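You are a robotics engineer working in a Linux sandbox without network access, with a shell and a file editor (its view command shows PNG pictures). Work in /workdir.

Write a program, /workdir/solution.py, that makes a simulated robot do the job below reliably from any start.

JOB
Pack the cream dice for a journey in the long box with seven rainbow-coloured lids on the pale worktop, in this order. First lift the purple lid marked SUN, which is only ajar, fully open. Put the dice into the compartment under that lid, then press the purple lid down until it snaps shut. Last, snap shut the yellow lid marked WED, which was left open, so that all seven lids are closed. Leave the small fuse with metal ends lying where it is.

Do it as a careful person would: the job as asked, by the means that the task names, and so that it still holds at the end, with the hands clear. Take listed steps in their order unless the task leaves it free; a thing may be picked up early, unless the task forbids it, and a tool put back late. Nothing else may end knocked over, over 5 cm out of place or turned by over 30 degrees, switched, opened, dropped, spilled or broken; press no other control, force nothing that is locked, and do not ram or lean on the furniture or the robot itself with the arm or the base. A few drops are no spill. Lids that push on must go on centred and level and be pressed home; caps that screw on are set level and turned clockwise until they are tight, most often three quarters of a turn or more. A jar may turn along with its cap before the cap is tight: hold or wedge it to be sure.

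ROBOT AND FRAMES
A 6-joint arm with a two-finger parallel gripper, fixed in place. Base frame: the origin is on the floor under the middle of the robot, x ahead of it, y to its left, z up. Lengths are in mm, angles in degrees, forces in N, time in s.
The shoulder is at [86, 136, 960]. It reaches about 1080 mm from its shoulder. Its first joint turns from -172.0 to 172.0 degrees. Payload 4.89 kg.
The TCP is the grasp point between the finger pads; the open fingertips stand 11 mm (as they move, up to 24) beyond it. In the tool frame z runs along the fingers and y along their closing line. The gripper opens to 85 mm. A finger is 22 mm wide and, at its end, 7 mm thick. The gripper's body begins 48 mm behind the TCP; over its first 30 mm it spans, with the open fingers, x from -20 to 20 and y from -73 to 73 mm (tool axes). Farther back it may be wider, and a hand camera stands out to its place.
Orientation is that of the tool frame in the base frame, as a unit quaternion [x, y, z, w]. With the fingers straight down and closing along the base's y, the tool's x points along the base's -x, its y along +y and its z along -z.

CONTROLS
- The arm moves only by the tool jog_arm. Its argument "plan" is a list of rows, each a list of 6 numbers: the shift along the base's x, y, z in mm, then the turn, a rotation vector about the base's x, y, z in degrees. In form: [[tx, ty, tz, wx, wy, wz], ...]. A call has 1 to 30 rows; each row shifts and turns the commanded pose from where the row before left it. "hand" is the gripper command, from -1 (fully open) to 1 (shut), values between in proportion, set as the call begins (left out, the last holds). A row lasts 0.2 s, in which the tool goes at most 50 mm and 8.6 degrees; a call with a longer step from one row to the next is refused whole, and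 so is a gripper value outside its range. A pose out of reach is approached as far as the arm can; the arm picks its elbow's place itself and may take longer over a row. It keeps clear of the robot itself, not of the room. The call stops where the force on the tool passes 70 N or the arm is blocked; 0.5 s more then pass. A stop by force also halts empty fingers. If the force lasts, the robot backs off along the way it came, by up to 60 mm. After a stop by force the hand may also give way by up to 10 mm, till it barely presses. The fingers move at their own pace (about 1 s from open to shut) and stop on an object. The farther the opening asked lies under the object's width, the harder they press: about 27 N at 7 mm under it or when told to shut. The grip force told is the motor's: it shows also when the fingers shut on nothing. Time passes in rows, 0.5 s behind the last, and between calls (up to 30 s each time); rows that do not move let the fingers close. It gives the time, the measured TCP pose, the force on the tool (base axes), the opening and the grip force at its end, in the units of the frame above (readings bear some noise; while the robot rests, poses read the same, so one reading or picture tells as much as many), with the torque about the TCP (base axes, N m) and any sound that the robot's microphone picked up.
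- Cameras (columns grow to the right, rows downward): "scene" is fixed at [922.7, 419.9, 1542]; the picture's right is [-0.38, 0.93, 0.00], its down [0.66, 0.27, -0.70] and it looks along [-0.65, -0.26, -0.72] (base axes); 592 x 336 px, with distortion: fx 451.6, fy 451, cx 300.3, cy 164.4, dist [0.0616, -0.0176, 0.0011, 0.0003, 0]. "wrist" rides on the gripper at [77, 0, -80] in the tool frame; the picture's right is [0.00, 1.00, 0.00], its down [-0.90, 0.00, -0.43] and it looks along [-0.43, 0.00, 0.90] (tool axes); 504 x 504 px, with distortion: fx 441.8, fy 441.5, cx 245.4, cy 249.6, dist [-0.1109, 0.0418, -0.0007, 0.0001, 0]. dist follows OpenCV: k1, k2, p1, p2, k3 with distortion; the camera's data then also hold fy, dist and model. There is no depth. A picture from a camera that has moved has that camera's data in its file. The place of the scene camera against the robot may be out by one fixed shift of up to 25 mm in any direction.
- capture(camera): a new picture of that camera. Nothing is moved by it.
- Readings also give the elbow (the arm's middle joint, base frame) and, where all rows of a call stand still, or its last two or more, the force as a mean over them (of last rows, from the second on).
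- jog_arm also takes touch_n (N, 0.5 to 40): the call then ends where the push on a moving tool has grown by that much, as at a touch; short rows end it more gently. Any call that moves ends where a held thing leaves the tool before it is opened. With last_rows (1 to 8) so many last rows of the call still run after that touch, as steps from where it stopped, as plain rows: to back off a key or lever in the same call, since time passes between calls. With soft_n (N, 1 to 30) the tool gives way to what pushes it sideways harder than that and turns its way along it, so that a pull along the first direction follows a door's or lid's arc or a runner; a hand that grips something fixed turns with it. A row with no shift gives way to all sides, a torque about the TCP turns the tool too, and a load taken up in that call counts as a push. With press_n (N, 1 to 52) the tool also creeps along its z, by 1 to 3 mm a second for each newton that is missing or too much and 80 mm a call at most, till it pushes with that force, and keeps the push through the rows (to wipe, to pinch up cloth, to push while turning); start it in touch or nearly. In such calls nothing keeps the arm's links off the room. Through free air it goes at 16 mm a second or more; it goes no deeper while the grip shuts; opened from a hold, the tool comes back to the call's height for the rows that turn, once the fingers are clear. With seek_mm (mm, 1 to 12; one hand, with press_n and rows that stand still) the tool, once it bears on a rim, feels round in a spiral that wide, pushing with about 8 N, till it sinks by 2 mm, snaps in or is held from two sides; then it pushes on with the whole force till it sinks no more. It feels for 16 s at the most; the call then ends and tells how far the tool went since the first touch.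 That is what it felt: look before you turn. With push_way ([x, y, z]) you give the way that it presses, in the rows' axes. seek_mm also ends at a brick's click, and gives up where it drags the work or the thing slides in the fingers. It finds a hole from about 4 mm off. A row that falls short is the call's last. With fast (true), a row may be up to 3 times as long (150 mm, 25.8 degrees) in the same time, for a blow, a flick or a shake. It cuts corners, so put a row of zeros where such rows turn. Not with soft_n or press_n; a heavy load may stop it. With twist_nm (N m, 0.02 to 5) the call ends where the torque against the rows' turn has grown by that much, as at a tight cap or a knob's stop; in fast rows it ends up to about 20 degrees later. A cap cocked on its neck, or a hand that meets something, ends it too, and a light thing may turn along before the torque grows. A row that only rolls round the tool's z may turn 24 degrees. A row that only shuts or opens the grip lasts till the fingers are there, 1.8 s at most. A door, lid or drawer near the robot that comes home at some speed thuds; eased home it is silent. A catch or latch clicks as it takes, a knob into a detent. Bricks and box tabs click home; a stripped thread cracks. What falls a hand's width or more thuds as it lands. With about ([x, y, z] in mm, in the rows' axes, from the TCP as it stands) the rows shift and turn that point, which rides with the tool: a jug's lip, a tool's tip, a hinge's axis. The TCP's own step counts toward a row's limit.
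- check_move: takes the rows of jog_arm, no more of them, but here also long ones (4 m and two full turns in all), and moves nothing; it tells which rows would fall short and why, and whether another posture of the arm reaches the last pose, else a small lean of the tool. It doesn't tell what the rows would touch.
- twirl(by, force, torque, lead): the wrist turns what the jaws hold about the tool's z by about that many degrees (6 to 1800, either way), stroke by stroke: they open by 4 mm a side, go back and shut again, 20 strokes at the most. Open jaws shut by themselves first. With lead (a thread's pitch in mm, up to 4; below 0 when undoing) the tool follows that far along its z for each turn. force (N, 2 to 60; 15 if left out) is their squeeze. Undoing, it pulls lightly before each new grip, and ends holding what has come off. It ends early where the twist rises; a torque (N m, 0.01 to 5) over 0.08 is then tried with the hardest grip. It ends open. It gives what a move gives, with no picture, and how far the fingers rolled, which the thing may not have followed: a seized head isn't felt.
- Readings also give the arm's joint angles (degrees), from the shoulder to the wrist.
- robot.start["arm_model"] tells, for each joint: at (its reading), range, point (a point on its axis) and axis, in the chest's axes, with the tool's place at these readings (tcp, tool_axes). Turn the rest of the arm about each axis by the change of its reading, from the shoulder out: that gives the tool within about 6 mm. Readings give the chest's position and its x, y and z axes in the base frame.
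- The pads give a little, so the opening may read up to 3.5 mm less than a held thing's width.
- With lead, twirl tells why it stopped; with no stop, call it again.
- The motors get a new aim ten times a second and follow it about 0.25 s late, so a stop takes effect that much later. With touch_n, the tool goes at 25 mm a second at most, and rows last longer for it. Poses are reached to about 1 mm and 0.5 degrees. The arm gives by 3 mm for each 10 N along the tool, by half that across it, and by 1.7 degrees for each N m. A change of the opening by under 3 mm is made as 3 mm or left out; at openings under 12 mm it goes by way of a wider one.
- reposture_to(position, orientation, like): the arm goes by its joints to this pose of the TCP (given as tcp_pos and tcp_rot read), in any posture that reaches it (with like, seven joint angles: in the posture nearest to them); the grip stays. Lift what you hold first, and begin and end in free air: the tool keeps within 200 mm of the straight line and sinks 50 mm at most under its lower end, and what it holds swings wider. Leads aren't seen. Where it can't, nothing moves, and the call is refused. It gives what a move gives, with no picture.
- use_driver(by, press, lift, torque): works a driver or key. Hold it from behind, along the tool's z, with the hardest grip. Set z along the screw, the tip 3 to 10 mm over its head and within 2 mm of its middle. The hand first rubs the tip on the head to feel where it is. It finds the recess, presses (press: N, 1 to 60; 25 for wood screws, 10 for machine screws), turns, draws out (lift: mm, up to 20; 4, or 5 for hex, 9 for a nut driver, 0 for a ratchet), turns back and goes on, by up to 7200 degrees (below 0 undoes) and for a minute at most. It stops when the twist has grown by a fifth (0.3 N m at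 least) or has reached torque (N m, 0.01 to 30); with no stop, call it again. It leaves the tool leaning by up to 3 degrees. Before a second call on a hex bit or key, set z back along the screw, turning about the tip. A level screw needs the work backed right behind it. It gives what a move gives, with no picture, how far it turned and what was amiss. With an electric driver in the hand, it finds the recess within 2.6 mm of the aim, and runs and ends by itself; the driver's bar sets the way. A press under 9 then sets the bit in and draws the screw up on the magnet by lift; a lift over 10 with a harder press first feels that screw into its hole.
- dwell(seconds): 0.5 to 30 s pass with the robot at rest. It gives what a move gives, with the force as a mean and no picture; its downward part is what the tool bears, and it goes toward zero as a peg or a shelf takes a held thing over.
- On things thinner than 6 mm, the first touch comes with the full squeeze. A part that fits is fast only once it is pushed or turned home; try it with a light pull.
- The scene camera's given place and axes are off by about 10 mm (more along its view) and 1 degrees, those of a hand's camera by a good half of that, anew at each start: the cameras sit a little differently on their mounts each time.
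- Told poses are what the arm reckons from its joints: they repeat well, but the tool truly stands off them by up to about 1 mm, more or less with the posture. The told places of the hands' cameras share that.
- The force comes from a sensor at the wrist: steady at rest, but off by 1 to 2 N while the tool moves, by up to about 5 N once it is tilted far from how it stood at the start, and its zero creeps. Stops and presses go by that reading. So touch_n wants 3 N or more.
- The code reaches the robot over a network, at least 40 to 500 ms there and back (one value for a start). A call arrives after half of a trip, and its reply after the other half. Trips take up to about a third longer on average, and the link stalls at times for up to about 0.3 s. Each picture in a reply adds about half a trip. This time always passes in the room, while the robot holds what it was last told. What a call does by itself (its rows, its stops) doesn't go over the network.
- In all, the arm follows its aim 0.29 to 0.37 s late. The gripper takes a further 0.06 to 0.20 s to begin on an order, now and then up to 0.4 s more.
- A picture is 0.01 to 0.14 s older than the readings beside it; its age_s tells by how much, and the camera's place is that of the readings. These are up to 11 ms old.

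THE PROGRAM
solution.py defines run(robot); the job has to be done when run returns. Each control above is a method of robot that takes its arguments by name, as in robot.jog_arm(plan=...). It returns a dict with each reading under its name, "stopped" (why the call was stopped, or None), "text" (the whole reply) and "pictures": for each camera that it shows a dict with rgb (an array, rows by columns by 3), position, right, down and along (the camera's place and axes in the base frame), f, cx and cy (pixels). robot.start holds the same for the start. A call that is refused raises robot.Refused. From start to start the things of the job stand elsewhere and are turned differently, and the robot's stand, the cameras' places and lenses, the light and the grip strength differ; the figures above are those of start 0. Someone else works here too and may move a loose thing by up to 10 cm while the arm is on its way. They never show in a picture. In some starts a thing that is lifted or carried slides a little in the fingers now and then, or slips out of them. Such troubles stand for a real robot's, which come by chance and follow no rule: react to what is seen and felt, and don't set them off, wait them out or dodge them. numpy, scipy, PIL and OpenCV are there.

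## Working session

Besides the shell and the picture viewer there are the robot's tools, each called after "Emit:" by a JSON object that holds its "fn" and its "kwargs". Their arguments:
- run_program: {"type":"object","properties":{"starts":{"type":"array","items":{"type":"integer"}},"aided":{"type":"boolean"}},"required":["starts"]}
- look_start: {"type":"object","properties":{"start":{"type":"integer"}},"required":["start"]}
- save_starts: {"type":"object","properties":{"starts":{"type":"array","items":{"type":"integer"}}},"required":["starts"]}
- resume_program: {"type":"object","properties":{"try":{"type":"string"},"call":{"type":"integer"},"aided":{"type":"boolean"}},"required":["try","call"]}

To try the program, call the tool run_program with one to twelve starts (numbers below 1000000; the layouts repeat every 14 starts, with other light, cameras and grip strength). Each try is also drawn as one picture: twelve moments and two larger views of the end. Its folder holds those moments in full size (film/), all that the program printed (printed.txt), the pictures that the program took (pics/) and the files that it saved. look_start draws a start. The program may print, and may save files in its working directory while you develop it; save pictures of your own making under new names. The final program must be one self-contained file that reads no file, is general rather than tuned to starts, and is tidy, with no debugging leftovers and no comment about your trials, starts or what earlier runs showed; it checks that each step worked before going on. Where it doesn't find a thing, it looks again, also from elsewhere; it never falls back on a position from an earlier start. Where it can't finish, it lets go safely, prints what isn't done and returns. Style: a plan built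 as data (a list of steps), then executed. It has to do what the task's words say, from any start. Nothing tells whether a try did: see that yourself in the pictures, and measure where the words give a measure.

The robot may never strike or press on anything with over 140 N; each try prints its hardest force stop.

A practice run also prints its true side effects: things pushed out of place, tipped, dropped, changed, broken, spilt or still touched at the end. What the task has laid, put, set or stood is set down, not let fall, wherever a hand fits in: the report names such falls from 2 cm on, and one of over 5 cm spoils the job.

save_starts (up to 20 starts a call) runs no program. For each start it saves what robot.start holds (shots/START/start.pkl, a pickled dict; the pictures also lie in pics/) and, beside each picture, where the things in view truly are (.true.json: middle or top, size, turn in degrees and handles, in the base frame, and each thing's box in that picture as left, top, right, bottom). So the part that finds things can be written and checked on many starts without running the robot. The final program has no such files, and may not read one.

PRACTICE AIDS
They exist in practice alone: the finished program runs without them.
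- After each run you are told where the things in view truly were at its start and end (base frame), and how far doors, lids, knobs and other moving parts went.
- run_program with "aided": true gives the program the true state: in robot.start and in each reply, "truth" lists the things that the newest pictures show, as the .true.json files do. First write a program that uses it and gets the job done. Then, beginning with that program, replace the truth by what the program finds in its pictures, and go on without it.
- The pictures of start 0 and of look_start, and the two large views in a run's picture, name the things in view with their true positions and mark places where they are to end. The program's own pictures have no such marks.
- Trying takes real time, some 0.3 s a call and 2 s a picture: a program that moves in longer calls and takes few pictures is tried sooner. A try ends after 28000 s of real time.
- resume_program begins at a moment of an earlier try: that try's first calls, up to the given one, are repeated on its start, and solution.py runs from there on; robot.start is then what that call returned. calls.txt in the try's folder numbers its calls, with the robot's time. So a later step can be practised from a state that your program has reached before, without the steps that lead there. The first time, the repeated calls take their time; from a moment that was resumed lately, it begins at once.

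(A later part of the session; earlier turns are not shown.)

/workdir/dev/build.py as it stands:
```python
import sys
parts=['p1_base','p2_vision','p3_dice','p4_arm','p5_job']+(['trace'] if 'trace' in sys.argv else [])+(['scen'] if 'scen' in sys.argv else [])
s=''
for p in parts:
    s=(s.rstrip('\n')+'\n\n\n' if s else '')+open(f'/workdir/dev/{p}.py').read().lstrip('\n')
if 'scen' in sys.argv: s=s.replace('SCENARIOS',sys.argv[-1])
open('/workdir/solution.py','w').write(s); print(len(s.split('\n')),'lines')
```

```bash
cd /workdir; ls; python3 dev/sum.py 014
```

```text
dev
m.png
m2.png
m_scene.png
m_wrist.png
pics
runs
shots
solution.py
start0
start4 44 pics 6 done; z 910.8 0.61 ang S36 W109 S37 S124 S124 S124 S117 S124 S2 W109 W0 | gap (-0.67, 0.73) lk [0.83, 1.09, 0.98, 1.06, 0.14, 1.31] None 7 hold ['[270.    0.    0.4]'] boxerr [-1.2 -0.   0.8] dice [-1.  -2.4 41. ] ["the box isn't where it was.", "the box isn't where it was.", "the box isn't where it was.", "the box isn't where it was.", "the box isn't where it was."] presses 2 0 0
start16 52 pics 6 done; z 910.4 0.44 ang S35 W109 S36 S123 S123 S123 S123 S128 S122 S2 W110 W0 | gap (-0.2, 1.28) lk [0.78, 1.12, 0.02, 0.01, 0.8, 0.85, 0.95, 1.18, 0.1, 1.37] None 6 hold ['[270.    0.    0.1]'] boxerr [-0.6 -0.2  0.4] dice [-1.7 -3.2 41. ] ["the box isn't where it was.", "the dice isn't where it was.", "the box isn't where it was.", 'a move ended early (stopped in row 8: the for', "the box isn't where it was.", "the box isn't where it was."] presses 2 0 0
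start27 41 pics 6 done; z 910. 0.4 ang S35 W109 S35 S123 S123 S123 S123 S1 W109 W1 | gap (-0.15, 0.61) lk [0.94, 1.04, 1.08, 1.01, 0.05, 1.35] None 7 hold ['[270.    0.    0.1]'] boxerr [-0.6  0.6  0. ] dice [-1.7 -1.5 41. ] ["the box isn't where it was.", "the box isn't where it was.", "the box isn't where it was.", "the box isn't where it was."] presses 2 0 0
```

```bash
cd /workdir; python3 dev/build.py; wc -l solution.py; sed -n 1,420p solution.py
```

```text
1140 lines
1139 solution.py
"""Pack the dice into the SUN compartment of the pill box and snap the open lids shut.

The scene camera gives a first idea of where things are. The wrist camera, calibrated
against the box's lids, measures the box, the lids and the dice before and after each step.
Lengths are in mm and angles in degrees.
"""
from collections import namedtuple
from functools import lru_cache
from itertools import product

import cv2
import numpy as np
from scipy.ndimage import map_coordinates, maximum_filter
from scipy.optimize import least_squares
from scipy.spatial.transform import Rotation

# The box's frame stands on the worktop under the middle of the SUN compartment:
# u runs from MON to SUN, v from the lids' tabs to their hinges, z up.
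Lid = namedtuple("Lid", "name u hue")
LIDS = MON, TUE, WED, THU, FRI, SAT, SUN = tuple(
    Lid(name, 26.0 * (i - 6), hue) for i, (name, hue) in enumerate(
        [("MON", -4), ("TUE", 36), ("WED", 54), ("THU", 138), ("FRI", 198), ("SAT", 238), ("SUN", 283)]))
SHUT_LIDS = (MON, TUE, THU, FRI, SAT)
BOX_MIDDLE = -78.0
RIM, FLOOR = 22.0, 4.0
HINGE_V, HINGE_Z = 21.0, 23.0
LID_HALF_WIDTH, LID_LENGTH, LID_THICKNESS = 12.1, 42.2, 2.7
TAB_HALF_WIDTH, TAB_END = 7.0, 45.8
LID_TOP = HINGE_Z + LID_THICKNESS
FULLY_OPEN = 125.0
DICE, DICE_ROUNDING = 18.0, 2.5

# The hand, in the tool's frame.
STROKE = 85.0
TIP = 23.7
PAD_HALF_WIDTH, PAD_THICKNESS = 11.0, 6.6
BLOCK_MARGINS = np.array([14, 14, 3, 3, 3, 3, 10, 10, 10, 10])    # the room wanted round each of hand_blocks

# How the hand goes about it.
PUSH_RADIUS = 37.5      # how far from its hinge a lid is pushed
GRIP_DEPTH = 10.0       # how far down the dice's sides the pads reach
PICK_OPENING = 32.0
CLEAR_HEIGHT = 105.0    # the TCP's height over the worktop at which the fingers clear the open lids
CARRY_HEIGHT = 42.0     # the height of the dice's underside while it is carried
LIGHT_TOUCH = 4.0       # the force (N) at which a careful move ends
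MOST_GAP = 2.2          # how far the tab of a shut lid may seem to stand up
LIKE_BOX, LIKE_DICE = 0.55, 0.3     # the least likeness at which a thing may be the box, or the dice
NEAR, FAR = 95.0, 275.0     # the TCP's height over what the camera measures, and over what it searches for

X, Y, Z = np.eye(3)
Pose = namedtuple("Pose", "position axes")


class Trouble(Exception):
    """A step didn't go as it should."""


# ---------------------------------------------------------------- geometry

def unit(vectors):
    return vectors / np.maximum(np.linalg.norm(vectors, axis=-1, keepdims=True), 1e-9)


def turn(rotation_vectors):
    return Rotation.from_rotvec(np.radians(rotation_vectors)).as_matrix()


def turn_between(axes, other):
    return np.degrees(Rotation.from_matrix(other @ axes.T).as_rotvec())


def wrap(angle, period=360.0):
    return (angle + period / 2) % period - period / 2


def bearing(vector):
    return np.degrees(np.arctan2(vector[1], vector[0]))


def grid(*axes):
    return np.array(list(product(*axes)), float)


def climb(score, start, steps, rounds):
    """Pattern search for the best parameters; score takes one row of them per guess."""
    best, steps = np.array(start, float), np.array(steps, float)
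    moves = grid(*[(0, -1, 1)] * len(best))
    for _ in range(rounds):
        values = score(best + moves * steps)
        i = int(np.argmax(values))
        best, value = best + moves[i] * steps, values[i]
        steps = steps * (0.5 if i == 0 else 0.9)
    return best, float(value)


class Box:
    """Where the pill box stands."""

    def __init__(self, x, y, z, yaw):
        self.origin, self.yaw = np.array([x, y, z], float), float(yaw)
        self.axes = turn(Z * yaw)
        self.u, self.v = self.axes[:, 0], self.axes[:, 1]

    @property
    def parameters(self):
        return np.append(self.origin, self.yaw)

    def to_base(self, points):
        return self.origin + np.asarray(points, float) @ self.axes.T

    def to_box(self, points):
        return (points - self.origin) @ self.axes

    def gap_to(self, other, u):
        """How far the two boxes lie apart around u."""
        points = [(u - 20, 0, 0), (u + 20, 0, 0)]
        return np.linalg.norm(self.to_base(points) - other.to_base(points), axis=1).max()


def lid_points(lid, angle, points):
    """Box-frame places of points given as (across the lid, out from its hinge, off its underside)."""
    across, out, off = np.moveaxis(np.asarray(points, float), -1, 0)
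    cos, sin = np.cos(np.radians(angle)), np.sin(np.radians(angle))
    return np.stack(np.broadcast_arrays(
        lid.u + across, HINGE_V - out * cos + off * sin, HINGE_Z + out * sin + off * cos), -1)


def hand_blocks(opening):
    """Blocks (low corner, high corner) that enclose the fingers, their links, the body and the camera."""
    tip, inner = TIP - 12.7 * (opening / STROKE) ** 3, opening / 2
    blocks = [((-62, -42, -200), (42, 42, -85)), ((40, -25, -120), (108, 25, -68))]
    for half_width, thickness, back, front in ((PAD_HALF_WIDTH, PAD_THICKNESS, 38, 0), (8, 13.5, 42, 6),
                                               (16, 22, 54, 40), (20, 62 - 0.75 * inner, 105, 52)):
        blocks.append(((-half_width, inner, tip - back), (half_width, inner + thickness, tip - front)))
        blocks.append(((-half_width, -inner - thickness, tip - back), (half_width, -inner, tip - front)))
    return np.array(blocks, float)


def corners(block):
    return grid(*block.T)


def hand_axes(heading, tilt=0.0, pitch=0.0):
    """Fingers down and the camera toward heading; then tilted about the tool's x and pitched about its y."""
    return turn(Z * heading) @ np.diag([1.0, -1.0, -1.0]) @ turn(X * tilt) @ turn(Y * pitch)


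def shifted(pose, shift):
    return Pose(pose.position + shift, pose.axes)


def pad_corners(opening, heights=(TIP,)):
    outer = opening / 2 + PAD_THICKNESS
    return grid((-PAD_HALF_WIDTH, PAD_HALF_WIDTH), (-outer, outer), heights)


def lid_contact(box, lid, angle, axes, side):
    """The pose in which the shut fingers, held in these axes, touch a lid's top (side 1) or underside (-1)."""
    hinge, *ends = box.to_base(lid_points(lid, angle, [(0, 0, 0), Y, Z]))
    out, off = ends - hinge
    tips, sides = (pad_corners(0, heights) @ axes.T for heights in ([TIP], TIP - np.arange(0, 36, 0.5)))
    reach = PUSH_RADIUS - tips[np.argmin(tips @ (side * off - 0.05 * out))] @ out
    nearest = np.min(sides[sides @ out + reach <= TAB_END] @ (side * off))
    height = LID_THICKNESS - nearest if side > 0 else nearest
    return Pose(hinge + reach * out + height * off - (TIP - 3) * (axes[:, 2] @ box.u) * box.u, axes)


def dice_in_grip(pitch, offset=0.0):
    """The dice's middle in the tool's frame when the pads, pitched and off centre like this, hold its top part."""
    axes = hand_axes(0, 0, pitch)
    low_side = np.copysign(1, -axes[2, 0])
    low_corner = np.array([low_side * PAD_HALF_WIDTH, 0, TIP])
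    on_dice = np.array([low_side * (PAD_HALF_WIDTH - abs(pitch) / 6), 0, DICE / 2 - GRIP_DEPTH - abs(pitch) / 20])
    return low_corner - (on_dice + offset * X) @ axes


# ---------------------------------------------------------------- pictures

class View:
    """One picture with its camera. Colours are scaled so that the worktop is grey and reads about 1."""

    def __init__(self, picture, tool=None, opening=STROKE, mount=np.zeros(6), cast=None):
        rgb = picture["rgb"].astype(np.float32)
        self.cast = self._colour_cast(rgb) if cast is None else cast
        self.overexposed = rgb.max(2) > 250
        burnt_out = (rgb > 250) | (self.overexposed & (rgb.min(2) > 232))[..., None]
        rgb = np.where(burnt_out, (rgb / self.cast).max(2, keepdims=True), rgb / self.cast)
        red, green, blue = np.moveaxis(rgb / max(np.percentile(rgb[::3, ::3, 1], 70), 1), 2, 0)
        brightest = np.maximum(np.maximum(red, green), blue) + 0.1
        self.chroma = ((red - (green + blue) / 2) + 0.866j * (green - blue)) / brightest
        self.light = (red + green + blue) / 3
        self.yellow = ((red + green) / 2 - blue) / brightest
        off_cream = np.abs(self.chroma - np.clip(self.yellow, 0.02, 0.24) * np.exp(0.85j))
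        self.cream = np.exp(-(off_cream / 0.075) ** 4) * np.clip(self.light / 0.1 - 1, 0, 1)
        self.focal = np.array([picture["f"], picture.get("fy", picture["f"])])
        self.centre = np.array([picture["cx"], picture["cy"]])
        self.distortion = np.array(picture.get("dist", np.zeros(5)), float)
        told_axes = np.column_stack([picture[name] for name in ("right", "down", "along")])
        self.told = Pose(np.array(picture["position"], float), Rotation.from_matrix(told_axes).as_matrix())
        self.remount(mount)
        self.unhidden = self.window = np.ones(self.light.shape, np.uint8)
        if tool is not None:
            fingers = self.mask(tool.position + corners(b) @ tool.axes.T for b in hand_blocks(opening)[2:])
            self.unhidden = cv2.erode(1 - fingers, np.ones((13, 13) if mount.any() else (45, 45), np.uint8))

    @staticmethod
    def _colour_cast(rgb):
        pixels = rgb.reshape(-1, 3)[::5]
        high, low = pixels.max(1), pixels.min(1)
        pale = pixels[(high < 252) & (high - low < 0.35 * high)]
        if len(pale) < 100:
            return np.ones(3)
        pale = pale[pale.sum(1) >= np.percentile(pale.sum(1), 55)]
        return np.median(pale / pale.mean(1, keepdims=True), 0)

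    def remount(self, mount):
        """Correct the camera's told place by a shift and a turn in its own axes."""
        self.position = self.told.position + self.told.axes @ mount[:3]
        self.axes = self.told.axes @ turn(mount[3:])

    def project(self, points):
        local = (points - self.position) @ self.axes
        depth = np.maximum(local[..., 2], 1.0)
        x, y = np.clip(local[..., 0] / depth, -1.5, 1.5), np.clip(local[..., 1] / depth, -1.5, 1.5)
        k1, k2, p1, p2, k3 = self.distortion
        r2 = np.minimum(x * x + y * y, 1.2)
        radial = 1 + r2 * (k1 + r2 * (k2 + r2 * k3))
        return self.centre + self.focal * np.stack([
            x * radial + 2 * p1 * x * y + p2 * (r2 + 2 * x * x),
            y * radial + 2 * p2 * x * y + p1 * (r2 + 2 * y * y)], -1)

    def at_height(self, pixels, z):
        """The points at height z that these pixels show."""
        flat = (np.array(pixels, float).reshape(-1, 1, 2) - self.centre) / self.focal
        flat = cv2.undistortPoints(flat, np.eye(3), self.distortion) if len(flat) else flat
        rays = np.column_stack([flat[:, 0], np.ones(len(flat))]) @ self.axes.T
        return self.position + rays * ((z - self.position[2]) / np.minimum(rays[:, 2], -0.05))[:, None]

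    def mask(self, bodies):
        """1 at the pixels that convex bodies cover, each given by its corners."""
        mask = np.zeros(self.light.shape, np.uint8)
        for body in bodies:
            cv2.fillConvexPoly(mask, cv2.convexHull(np.round(16 * self.project(body)).astype(np.int32)), 1, shift=4)
        return mask

    def shows(self, pixels):
        return sample(self.unhidden, pixels, order=0, mode="constant") > 0

    def tint(self, lid, faintest=0.04, tolerance=19):
        """How much each pixel has the colour of this lid, from 0 to 1."""
        off_hue = wrap(np.angle(self.chroma, deg=True) - lid.hue) / (tolerance + 10 * self.overexposed)
        return np.clip((np.abs(self.chroma) / faintest - 1) / 1.7, 0, 1) * np.exp(-off_hue ** 4)


def sample(image, pixels, order=1, mode="nearest"):
    return map_coordinates(image, [pixels[..., 1], pixels[..., 0]], order=order, mode=mode)


def blur(image, sigma):
    return cv2.GaussianBlur(image.astype(np.float32), (0, 0), float(sigma))


def peaks(image, spacing, count):
    rows, columns = np.nonzero((image == maximum_filter(image, int(spacing))) & (image > 0))
    order = np.argsort(-image[rows, columns])[:count]
    return np.column_stack([columns[order], rows[order]])


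# ---------------------------------------------------------------- seeing the box

def find_box(view, heights):
    """Search a picture for the row of coloured lids on a worktop at one of these heights."""
    tints = {lid: blur(view.tint(lid, 0.02, 24), 1.0) for lid in SHUT_LIDS}
    spots = np.vstack([grid((-8, 8), (-16, -11, 11, 16), [LID_TOP]), grid((-6, 6), (-38, 34), [LID_TOP])])
    weights = np.r_[np.full(8, 1 / 8), np.full(4, -1 / 4)]

    def score(guesses):
        axes, fits = turn(guesses[:, 3:] * Z), []
        for lid in SHUT_LIDS:
            pixels = view.project(guesses[:, None, :3] + (spots + X * lid.u) @ axes.transpose(0, 2, 1))
            fits.append(sample(tints[lid], pixels, mode="constant") @ weights)
        return np.mean(fits, 0)

    def placed(anchor, pixel, rows):
        """Guesses from rows of (pixel shift, worktop height, yaw) of one lid's middle."""
        middle = view.at_height(pixel + rows[:, :2], rows[:, 2] + LID_TOP)
        return np.column_stack([middle - turn(rows[:, 3:] * Z) @ (anchor.u, 0, LID_TOP), rows[:, 3]])

    size = view.focal[0] * 26 / max(0.8 * (view.position[2] - np.mean(heights)) / -view.axes[2, 2], 100)
    rows = grid([0], [0], heights, np.arange(0, 360, 5))
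    found = []
    for anchor in (TUE, THU, FRI):
        blobs = blur(tints[anchor], 0.45 * size) - blur(tints[anchor], 1.3 * size)
        for pixel in peaks(blobs - 0.02, size, 4):
            values = score(placed(anchor, pixel, rows))
            found.append((values.max(), anchor, pixel, rows[np.argmax(values)]))
    best, best_value = None, 0.0
    for _, anchor, pixel, row in sorted(found, key=lambda f: -f[0])[:4]:
        steps = (size / 5, size / 5, np.ptp(heights) / 12, 3)
        row, value = climb(lambda r: score(placed(anchor, pixel, r)), row, steps, 10)
        if value > best_value:
            best, best_value = Box(*placed(anchor, pixel, row[None])[0]), value
    return best, best_value


@lru_cache
def lid_edges(lids):
    """Points on the borders of these lids when shut: place, outward normal, colour within and beyond."""
    edges = []
    for lid in lids:
        borders = [(u, HINGE_V, Y, None) for u in np.linspace(-9, 9, 5)]
        borders += [(u, HINGE_V - LID_LENGTH, -Y, None) for u in (-9.7, 9.7)]
        borders += [(u, HINGE_V - TAB_END, -Y, None) for u in (-4, 0, 4)]
        for side in (-1, 1):
            borders.append((side * TAB_HALF_WIDTH, HINGE_V - TAB_END + 1.8, side * X, None))
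            neighbour = next((other for other in lids if other.u == lid.u + 26 * side), None)
            if neighbour is None or side > 0:
                borders += [(side * (13 if neighbour else LID_HALF_WIDTH), v, side * X, neighbour)
                            for v in (-17, -14, -11, 11, 14, 17)]
        for u, v, normal, neighbour in borders:
            beyond = np.exp(1j * np.radians(neighbour.hue)) if neighbour else 0
            edges.append(((lid.u + u, v, LID_TOP - LID_THICKNESS / 2), normal,
                          np.exp(1j * np.radians(lid.hue)), beyond))
    return [np.array(column) for column in zip(*edges)]


def match_edges(view, box, reach, lids=SHUT_LIDS):
    """Find the lids' borders within reach (mm) of where box puts them: model points, pixels, pixel normals."""
    points, normals, within, beyond = lid_edges(lids)
    facing = np.sum((box.to_box(view.position) - points) * normals, 1) > 0
    points = points + np.outer(np.where(facing, -0.7, 0.7) * (beyond == 0), Z)
    pixels = view.project(box.to_base(points))
    tangents = unit(view.project(box.to_base(points + np.cross(normals, Z))) - pixels)
    across = np.column_stack([-tangents[:, 1], tangents[:, 0]])
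    scale = np.sum((view.project(box.to_base(points + normals)) - pixels) * across, 1)
    across *= np.sign(scale)[:, None]
    offsets = np.outer(np.abs(scale) * reach + 2.0, np.linspace(-1, 1, 33))
    lines = pixels[:, None] + offsets[..., None] * across[:, None]
    colours = sum(sample(view.chroma, lines + shift * tangents[:, None]) for shift in (-1, 0, 1)) / 3
    contrast = (within - beyond) / np.abs(within - beyond)
    drops = np.maximum(-np.diff((colours * np.conj(contrast)[:, None]).real, axis=1), 0)
    steepest = np.maximum(drops - 0.3 * drops.max(1, keepdims=True), 0) + 1e-12
    middles = (offsets[:, 1:] + offsets[:, :-1]) / 2
    shift = np.sum(steepest * middles, 1) / steepest.sum(1)
    inside = colours[:, :8].mean(1) * np.conj(within)
    good = (view.shows(lines).all(1) & (drops.sum(1) > 0.06)
            & (inside.real > 0.05) & (np.abs(np.angle(inside, deg=True)) < 22))
    return points[good], (pixels + shift[:, None] * across)[good], across[good]


def edge_misfit(view, box, match):
    points, pixels, across = match
    return np.sum((view.project(box.to_base(points)) - pixels) * across, 1)


def fit_box(view, box, free=(0, 1, 3)):
    """Refine the free parameters of box on one picture; None if the picture doesn't bear it out."""
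    free = list(free)

    def varied(change):
        parameters = box.parameters
        parameters[free] += change
        return Box(*parameters)

    for reach in (3.0, 2.0, 1.0):
        match = match_edges(view, box, reach)
        if len(match[0]) < 14:
            return None
        fit = least_squares(lambda c: np.r_[edge_misfit(view, varied(c), match), 0.05 * c],
                            np.zeros(len(free)), loss="soft_l1", f_scale=0.5)
        box = varied(fit.x)
    pixels_per_mm = view.focal[0] / np.linalg.norm(box.to_base(match[0]) - view.position, axis=1)
    fitting = np.abs(edge_misfit(view, box, match)) < np.maximum(1.5, 0.8 * pixels_per_mm)
    return box if fitting.sum() >= 14 and fitting.mean() > 0.7 else None


def calibrate(views, boxes):
    """Fit the wrist camera's mount and one box to pictures from several sides; also gives the worst misfit."""
    def misfits(parameters):
        for view in views:
            view.remount(parameters[:6])
        return [edge_misfit(view, Box(*parameters[6:]), match) for view, match in zip(views, matches)]

    def residuals(parameters):
        return np.concatenate(misfits(parameters) + [parameters[:3] / 5, parameters[3:6] / 0.7])

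    parameters = np.r_[np.zeros(6), boxes[-1].parameters]
    for _ in range(3):
        matches = [match_edges(view, box, 1.0) for view, box in zip(views, boxes)]
        parameters = least_squares(residuals, parameters, loss="soft_l1", f_scale=0.5, x_scale="jac").x
        worst = max(np.median(np.abs(misfit)) if len(misfit) else np.inf for misfit in misfits(parameters))
        boxes = [Box(*parameters[6:])] * len(views)
    return parameters[:6], boxes[0], worst


def lid_angle(views, box, lid):
    """How far a lid stands open: the angle at which its outline covers its colour best. None if unseen."""
    plate = grid((-LID_HALF_WIDTH, LID_HALF_WIDTH), (0, LID_LENGTH), (0, LID_THICKNESS))
    tab = grid((-TAB_HALF_WIDTH, TAB_HALF_WIDTH), (LID_LENGTH, TAB_END), (0, LID_THICKNESS))
    angles = np.arange(0, FULLY_OPEN + 4)
    fits = []
    for view in views:
        gain = (view.tint(lid, tolerance=16) - 0.4) * view.unhidden
        fit = [gain[view.mask(box.to_base(lid_points(lid, angle, part)) for part in (plate, tab)) > 0].sum()
               for angle in angles]
        if max(fit) > 100:
            fits.append(fit)
    return float(angles[np.argmax(np.sum(fits, 0))]) if fits and np.sum(fits, 0).max() > 300 else None


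def lid_gap(views, box, lid):
    """How far a lid's tab stands above a shut one's; infinite if its borders aren't near a shut one's."""
    def misfits(gap):
        parts = []
        for view, (points, pixels, across) in zip(views, matches):
            raised = points + np.outer((HINGE_V - points[:, 1]) / TAB_END, gap * Z)
            parts.append(edge_misfit(view, box, (raised, pixels, across)))
        return np.concatenate(parts)

    matches = [match_edges(view, box, 2.0, (lid,)) for view in views]
```

```bash
cd /workdir; sed -n 420,780p solution.py
```

```text
    matches = [match_edges(view, box, 2.0, (lid,)) for view in views]
    if sum(np.sum(points[:, 1] < 0) for points, _, _ in matches) < 6:
        return np.inf
    return float(least_squares(misfits, [0.0], loss="soft_l1", f_scale=0.5).x[0])


def clutter(view, box):
    """1 where the picture shows something other than the bare worktop, the box and the fingers."""
    bounds = grid((MON.u - 22, 22), (-32, 30), (0, 32)), grid((WED.u - 18, 18), (-25, 55), (25, 72))
    things = (np.abs(view.chroma) > 0.25) | (view.light < 0.3)
    return blur(things * view.unhidden * (1 - view.mask(map(box.to_base, bounds))), 6)


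# ---------------------------------------------------------------- seeing the dice

def dice_edges():
    """Points along the axes of the dice's twelve rounded edges, with the two faces that meet there."""
    core = DICE / 2 - DICE_ROUNDING
    edges = [(core * (i * first + j * second + k * along), i * first, j * second)
             for along, first, second in ((X, Y, Z), (Y, Z, X), (Z, X, Y))
             for i, j, k in product((-1, 1), (-1, 1), (-0.9, -0.3, 0.3, 0.9))]
    return [np.array(column) for column in zip(*edges)]


DICE_EDGES = dice_edges()
PIP_RING = np.vstack([(0, 0, DICE / 2), grid((-4, 4), (-4, 4), [DICE / 2])])


def dice_likeness(view, centres, axes):
    """For each guess of the dice's pose: how well the picture shows a cream cube there, the more so with its pip."""
    points, first, second = (part @ axes.transpose(0, 2, 1) for part in DICE_EDGES)
    points = points + centres[:, None]
    rays = unit(points - view.position)
    a, b = np.sum(first * rays, -1, keepdims=True), np.sum(second * rays, -1, keepdims=True)
    outward, on_outline = unit(abs(b) * first + abs(a) * second), (a * b < 0)[..., 0]
    step = max(0.7, 1.2 * np.linalg.norm(centres[0] - view.position) / view.focal[0])
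    inside, within, beyond, around = (view.project(points + (DICE_ROUNDING + offset) * outward)
                                      for offset in (-step - 1.2, -step, step, step + 5))
    weights = on_outline * sample(view.window, beyond, order=0, mode="constant")

    def mean(values, fewest=1):
        return np.sum(values * weights, 1) / np.maximum(weights.sum(1), fewest)

    yellower = (sample(view.yellow, within) - sample(view.yellow, beyond)) / 0.06
    shade = np.log((sample(view.light, within) + 0.05) / (sample(view.light, beyond) + 0.05)) / 0.2
    evidence = 0.6 * np.tanh(np.maximum(yellower, -0.25 * yellower)) + 0.4 * np.tanh(np.abs(shade))
    outline = mean(np.sqrt(evidence), fewest=14) ** 2
    stands_out = mean(np.clip((mean(sample(view.yellow, inside))[:, None] - sample(view.yellow, around)) / 0.03, 0, 1))
    top = view.project(centres[:, None] + PIP_RING @ axes.transpose(0, 2, 1))
    light = sample(view.light, top)
    pale = sample(view.cream, top[:, 1:]).mean(1) * np.clip(light[:, 1:].mean(1) / 0.3 - 1, 0, 1)
    pip = np.clip(1 - light[:, 0] / (light[:, 1:].min(1) + 0.02), 0, 0.7)
    return outline * stands_out * mean(sample(view.cream, inside)) ** 2 * pale * (1 + pip)


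def fit_dice(views, centre, reach, free_height=False):
    """The pose of a dice lying flat within reach (mm) of centre, and its likeness."""
    def score(rows):
        return np.mean([dice_likeness(view, centre + rows[:, :3], turn(rows[:, 3:] * Z)) for view in views], 0)

    shifts = np.linspace(-reach, reach, 7)
    rows = grid(shifts, shifts, [0], np.arange(0, 90, 15))
    row, value = climb(score, rows[np.argmax(score(rows))], (reach / 5, reach / 5, 2 * free_height, 6), 9)
    return Pose(centre + row[:3], turn(row[3] * Z)), value


def fit_packed_dice(views, box):
    """The pose of a dice in the SUN compartment, by what shows of it through the opening; and its likeness."""
    for view in views:
        view.window = view.mask([box.to_base(grid((-13, 13), (-HINGE_V, HINGE_V), (LID_TOP - 2, LID_TOP + 6)))])
    return fit_dice(views, box.to_base((0, 0, FLOOR + DICE / 2)), 10, free_height=True)


def find_dice(view, box):
    """Where the picture may show the dice, lying near the box or on top of it: (pose, likeness), the best first."""
    ground = box.origin[2]
    size = DICE * view.focal[0] * -view.axes[2, 2] / max(view.position[2] - ground, 60)
    cream = np.clip(view.yellow, 0, 0.2) * view.cream
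    blobs = blur(cream, 0.3 * size) - blur(cream, 0.8 * size)
    pips = blur(view.light, 0.2 * size) - blur(view.light, 0.06 * size)
    bare = blur((np.abs(view.chroma) < 0.07) & (view.light > 0.55), 1.1 * size)
    found = []
    for cue, height in ((blobs, DICE / 2), (pips * blur(view.cream, 0.2 * size), DICE)):
        for level, weight, count in ((0, bare ** 2, 8), (RIM + 1.5, 1, 3)):
            places = view.at_height(peaks(cue * weight * view.unhidden, 1.5 * size, 25), ground + level + height)
            u, v, _ = box.to_box(places).T
            off_box = np.maximum(np.abs(u - BOX_MIDDLE) + BOX_MIDDLE - 13, np.abs(v) - HINGE_V)
            for place in places[(off_box < 4) if level else (off_box > 2) & (off_box < 550)][:count]:
                found.append(fit_dice([view], np.append(place[:2], ground + level + DICE / 2), 6))
    return sorted(found, key=lambda f: -f[1])


# ---------------------------------------------------------------- the arm

class Arm:
    """What the arm can reach, and smooth moves from where it stands."""

    SPARE, MOST_ROLL, BODY_RADIUS = 12.0, 165.0, 410.0

    def __init__(self, robot):
        self.robot, self.reading = robot, robot.start
        model = robot.start["arm_model"]
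        base, shoulder, _, elbow, wrist, hand, _ = np.array(model["point"])
        side, inward, pointing = np.array(model["axis"])[[1, 5, 6]]
        self.base = base + robot.start["chest position"]
        self.side_offset = (hand - base) @ side
        self.wrist_length = (hand - model["tcp"]) @ inward
        self.tool_length = (model["tcp"] - hand) @ pointing
        self.length = np.linalg.norm(np.cross([elbow - shoulder, wrist - elbow], side), axis=1).sum()

    @property
    def pose(self):
        return Pose(np.array(self.reading["tcp_pos"]), Rotation.from_quat(self.reading["tcp_rot"]).as_matrix())

    @property
    def opening(self):
        return float(np.clip(self.reading["gripper_width"], 0, STROKE))

    def _wrist(self, position, pointing):
        """The wrist's axis that points back toward the robot, and the reach that is to spare."""
        centre = position - self.tool_length * pointing - self.base
        radius = np.maximum(np.hypot(centre[..., 0], centre[..., 1]), self.side_offset)
        heading = np.arctan2(centre[..., 1], centre[..., 0]) - np.arcsin(self.side_offset / radius)
        side = np.stack([-np.sin(heading), np.cos(heading), 0 * heading], -1)
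        inward = unit(np.cross(side, pointing))
        stretch = np.linalg.norm(centre + self.wrist_length * inward - self.side_offset * side, axis=-1)
        return inward, self.length - stretch

    def posture(self, pose):
        """The last joint's roll (0 with the camera toward the robot) and the reach that is to spare."""
        inward, spare = self._wrist(pose.position, pose.axes[..., 2])
        along_x, along_y = (np.sum(inward * pose.axes[..., i], -1) for i in (0, 1))
        return np.degrees(np.arctan2(-along_y, along_x)), spare

    def is_easy(self, pose):
        """Whether the pose is well within reach and keeps the wrist well off the robot's own body."""
        wrist = pose.position - self.tool_length * pose.axes[:, 2] - self.base
        return self.posture(pose)[1] > 2 * self.SPARE and np.hypot(*wrist[:2]) > self.BODY_RADIUS

    def posed(self, position, pointing, roll):
        inward, _ = self._wrist(position, pointing)
        x = turn(pointing * roll) @ inward
        return Pose(position, np.column_stack([x, np.cross(pointing, x), pointing]))

    def leaning(self, position, lean, roll=0.0):
        """A pose with the hand leaning toward the robot."""
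        inward, _ = self._wrist(position, -Z)
        return self.posed(position, -Z * np.cos(np.radians(lean)) - inward * np.sin(np.radians(lean)), roll)

    def drawn_in(self, pose):
        """The pose, drawn toward the robot as far as it takes to reach it."""
        for _ in range(150):
            if self.posture(pose)[1] >= self.SPARE / 2:
                break
            pose = shifted(pose, 4 * self._wrist(pose.position, -Z)[0])
        return pose

    def between(self, start, end, shares):
        """Poses on the straight way from start to end; the wrist turns the way that its range allows."""
        rolls = self.posture(start)[0], self.posture(end)[0]
        return [self.posed((1 - s) * start.position + s * end.position,
                           unit((1 - s) * start.axes[:, 2] + s * end.axes[:, 2]),
                           (1 - s) * rolls[0] + s * rolls[1]) for s in shares]

    def way_to(self, end, step):
        """Poses from here to end, at most step apart, that start and stop gently."""
        probe = self.between(self.pose, end, np.linspace(0, 1, 9))
        angle = 8 * max(np.linalg.norm(turn_between(a.axes, b.axes)) for a, b in zip(probe, probe[1:]))
        count = int(1.5 * max(np.linalg.norm(end.position - self.pose.position) / step, angle / 8)) + 1
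        shares = np.arange(1, count + 1) / count
        return self.between(self.pose, end, shares ** 2 * (3 - 2 * shares))

    def follow(self, poses, opening=None, touch=None):
        """Go through the poses, a row each; tells why the arm stopped on the way, if it did."""
        options = {} if touch is None else {"touch_n": touch}
        if opening is not None:
            options["hand"] = 1 - 2 * opening / STROKE
        rows = [np.r_[b.position - a.position, turn_between(a.axes, b.axes)].tolist()
                for a, b in zip([self.pose, *poses], poses)]
        for first in range(0, len(rows), 30):
            try:
                self.reading = self.robot.jog_arm(plan=rows[first:first + 30], **options)
            except self.robot.Refused as refusal:
                raise Trouble(f"a move was refused ({refusal})") from refusal
            if self.reading["stopped"]:
                break
        return self.reading["stopped"]

    def move(self, pose, opening=None, touch=None, step=45.0, tolerance=6.0):
        stopped = self.follow(self.way_to(pose, step), opening, touch)
        if stopped or np.linalg.norm(self.pose.position - pose.position) > tolerance:
            raise Trouble(f"a move ended early ({stopped or 'out of reach'})")

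    def feel_for(self, pose, force):
        """Go slowly toward pose till the hand meets this force; tells whether it did."""
        return bool(self.follow(self.way_to(pose, 3.0), touch=force))

    def settle(self, pose):
        """Take out what the last move has left of the way to pose."""
        for _ in range(3):
            if np.linalg.norm(self.pose.position - pose.position) > 0.5:
                self.move(pose)

    def grip(self, opening):
        self.follow([self.pose], opening)

    def travel(self, pose, opening=None, tolerance=6.0):
        """Go to pose by way of the higher of the two heights."""
        climb_by = pose.position[2] - self.pose.position[2]
        if abs(climb_by) > 30:
            corner = shifted(self.pose, climb_by * Z) if climb_by > 0 else shifted(pose, -climb_by * Z)
            self.move(self.drawn_in(corner), opening, tolerance=np.inf)
        self.move(pose, opening, tolerance=tolerance)
        if opening is not None and abs(self.opening - opening) > 2:
            self.grip(opening)


# ---------------------------------------------------------------- looking and judging

class Workplace:
    """What is known of the things on the worktop, and the means to look at them."""

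    def __init__(self, robot):
        self.robot, self.arm = robot, Arm(robot)
        self.home = self.arm.pose
        self.mount, self.cast = np.zeros(6), None
        self.scene = View(robot.start["pictures"]["scene"])
        self.scene_mount = np.zeros(6)
        camera = View(robot.start["pictures"]["wrist"])
        self.camera = (camera.position - self.home.position) @ self.home.axes
        self.sight = camera.axes[:, 2] @ self.home.axes
        self.box = None
        self.angles = {}        # how far SUN and WED stand open
        self.clutter = []       # views, each with its map of other things
        self.held = None        # the dice's middle in the tool's frame while it is gripped
        self.dice_seen = None   # where the dice was last
        self.no_dice_at = []    # places where a close look didn't show it
        self.picked_from = None
        self.presses = {}       # how often each lid has been pressed

    def see(self):
        picture = self.robot.capture(camera="wrist")["pictures"]["wrist"]
        return View(picture, self.arm.pose, self.arm.opening, self.mount, self.cast)

    def see_scene(self):
        return View(self.robot.capture(camera="scene")["pictures"]["scene"], mount=self.scene_mount)

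    def see_from(self, pose):
        self.rise()
        self.arm.travel(pose, STROKE if self.held is None else None, tolerance=np.inf)
        return self.see()

    def look_at(self, target, height, roll=0.0, extra_lean=0.0):
        """Aim the wrist camera at target, with the hand leaning by that much more than the arm's reach asks."""
        def pose(lean):
            axes = self.arm.leaning(target, lean, roll).axes
            offset, sight = axes @ self.camera, axes @ self.sight
            return Pose(target - offset + sight * (height + offset[2]) / sight[2], axes)

        leans = np.array([lean for lean in range(-24, 35, 2) if self.arm.is_easy(pose(lean))] or [24])
        wanted = leans[np.argmin(np.abs(leans))] + extra_lean
        return self.see_from(self.arm.drawn_in(pose(leans[np.argmin(np.abs(leans - wanted))])))

    def sweep(self, toward):
        """Views of the whole work area, from high up and near the robot."""
        middle = bearing(toward - self.arm.base)
        for swing, (radius, lean) in product((0, 22, -22, 44, -44), ((560, 8), (430, 0))):
            position = self.arm.base + turn(Z * (middle + swing)) @ X * radius
            position[2] = self.home.position[2] + 50
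            yield self.see_from(self.arm.leaning(position, lean))

    def rise(self):
        """Lift the hand straight up clear of the lids, if it is lower."""
        missing = self.box.origin[2] + CLEAR_HEIGHT - self.arm.pose.position[2] if self.box else 0
        if missing > 8:
            self.arm.move(self.arm.drawn_in(shifted(self.arm.pose, missing * Z)), step=20)

    def box_hints(self):
        """Rough ideas of where the box stands: as last seen, from the scene camera, from a sweep."""
        def views():
            yield self.scene
            yield self.see_scene()
            level = self.arm.base[2]
            yield from self.sweep(self.scene.at_height(self.scene.centre, level)[0])
            yield self.see_scene()

        if self.box:
            yield self.box
        for view in views():
            box, likeness = find_box(view, self.home.position[2] - np.arange(120, 460, 25))
            if likeness > LIKE_BOX:
                yield box

    def box_in(self, view, near, spread=0.0):
        """The box as this view shows it, on a worktop within spread of near's height; or None."""
        box = None if spread else fit_box(view, near)
        if box is None:
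            rough, likeness = find_box(view, near.origin[2] + np.linspace(-spread, spread, 9 if spread else 1))
            box = fit_box(view, rough, (0, 1, 2, 3) if spread else (0, 1, 3)) if likeness > 0.3 else None
        return box

    def locate_box(self, spread=0.0):
        for hint in self.box_hints():
            if not spread:
                hint = Box(*hint.origin[:2], self.box.origin[2], hint.yaw)
            for roll, lean in ((0, 0), (-50, 15)):
                view = self.look_at(hint.to_base((BOX_MIDDLE, 0, LID_TOP)), FAR, roll, lean)
                box = self.box_in(view, hint, spread)
                if box:
                    self.box = box
                    return view
        raise Trouble("the box wasn't found")

    def inspect(self, u, count):
        """Close views of the box around u from several sides, which all show it in one place."""
        views = []
        for roll, lean in ((-40, 0), (40, 0), (0, 12), (-75, 12), (75, 12), (0, 0)):
            view = self.look_at(self.box.to_base((u, 0, LID_TOP)), NEAR, roll, lean)
            box = self.box_in(view, self.box)
            if box is None:
                self.locate_box()
                views = []
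                continue
            views = views + [view] if box.gap_to(self.box, u) < 3 else [view]
            self.box = box
            if len(views) == count:
                return views
        raise Trouble("the box couldn't be measured")

    def check_box(self, view, u):
        """Follow the box by a view taken at work on it; it must still stand about where it stood."""
        box = fit_box(view, self.box)
        in_sight = view.shows(view.project(self.box.to_base(lid_edges(SHUT_LIDS)[0]))).sum() > 35
        if box is None and in_sight or box and box.gap_to(self.box, u) > 3:
            raise Trouble("the box isn't where it was")
        self.box = box or self.box

    def check_box_from_afar(self):
        """Where the scene camera shows the box, it must stand about where it stood."""
        box, likeness = find_box(self.see_scene(), self.box.origin[2:])
        if self.scene_mount.any() and likeness > LIKE_BOX and box.gap_to(self.box, BOX_MIDDLE) > 15:
            raise Trouble("the box isn't where it was")

    def measure_lid(self, lid):
        """Note how far a lid stands open, looking from more sides if need be; gives the views."""
        for count in (2, 5):
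            views = self.inspect(np.clip(lid.u, BOX_MIDDLE, -30), count)
            angle = lid_angle(views, self.box, lid)
            if angle is not None:
                self.angles[lid] = angle
                return views
        raise Trouble(f"the {lid.name} lid wasn't seen")

    def dice_guesses(self, view):
        """The two things within reach that look most like the dice in this view."""
        guesses = []
        for dice, likeness in find_dice(view, self.box):
            passed = [guess.position for guess in guesses] + (self.no_dice_at if likeness < 2 * LIKE_DICE else [])
            if (likeness > LIKE_DICE and np.linalg.norm(dice.position - self.arm.base) < self.arm.length + 200
                    and all(np.linalg.norm(dice.position - other) > DICE for other in passed)):
                guesses.append(dice)
```

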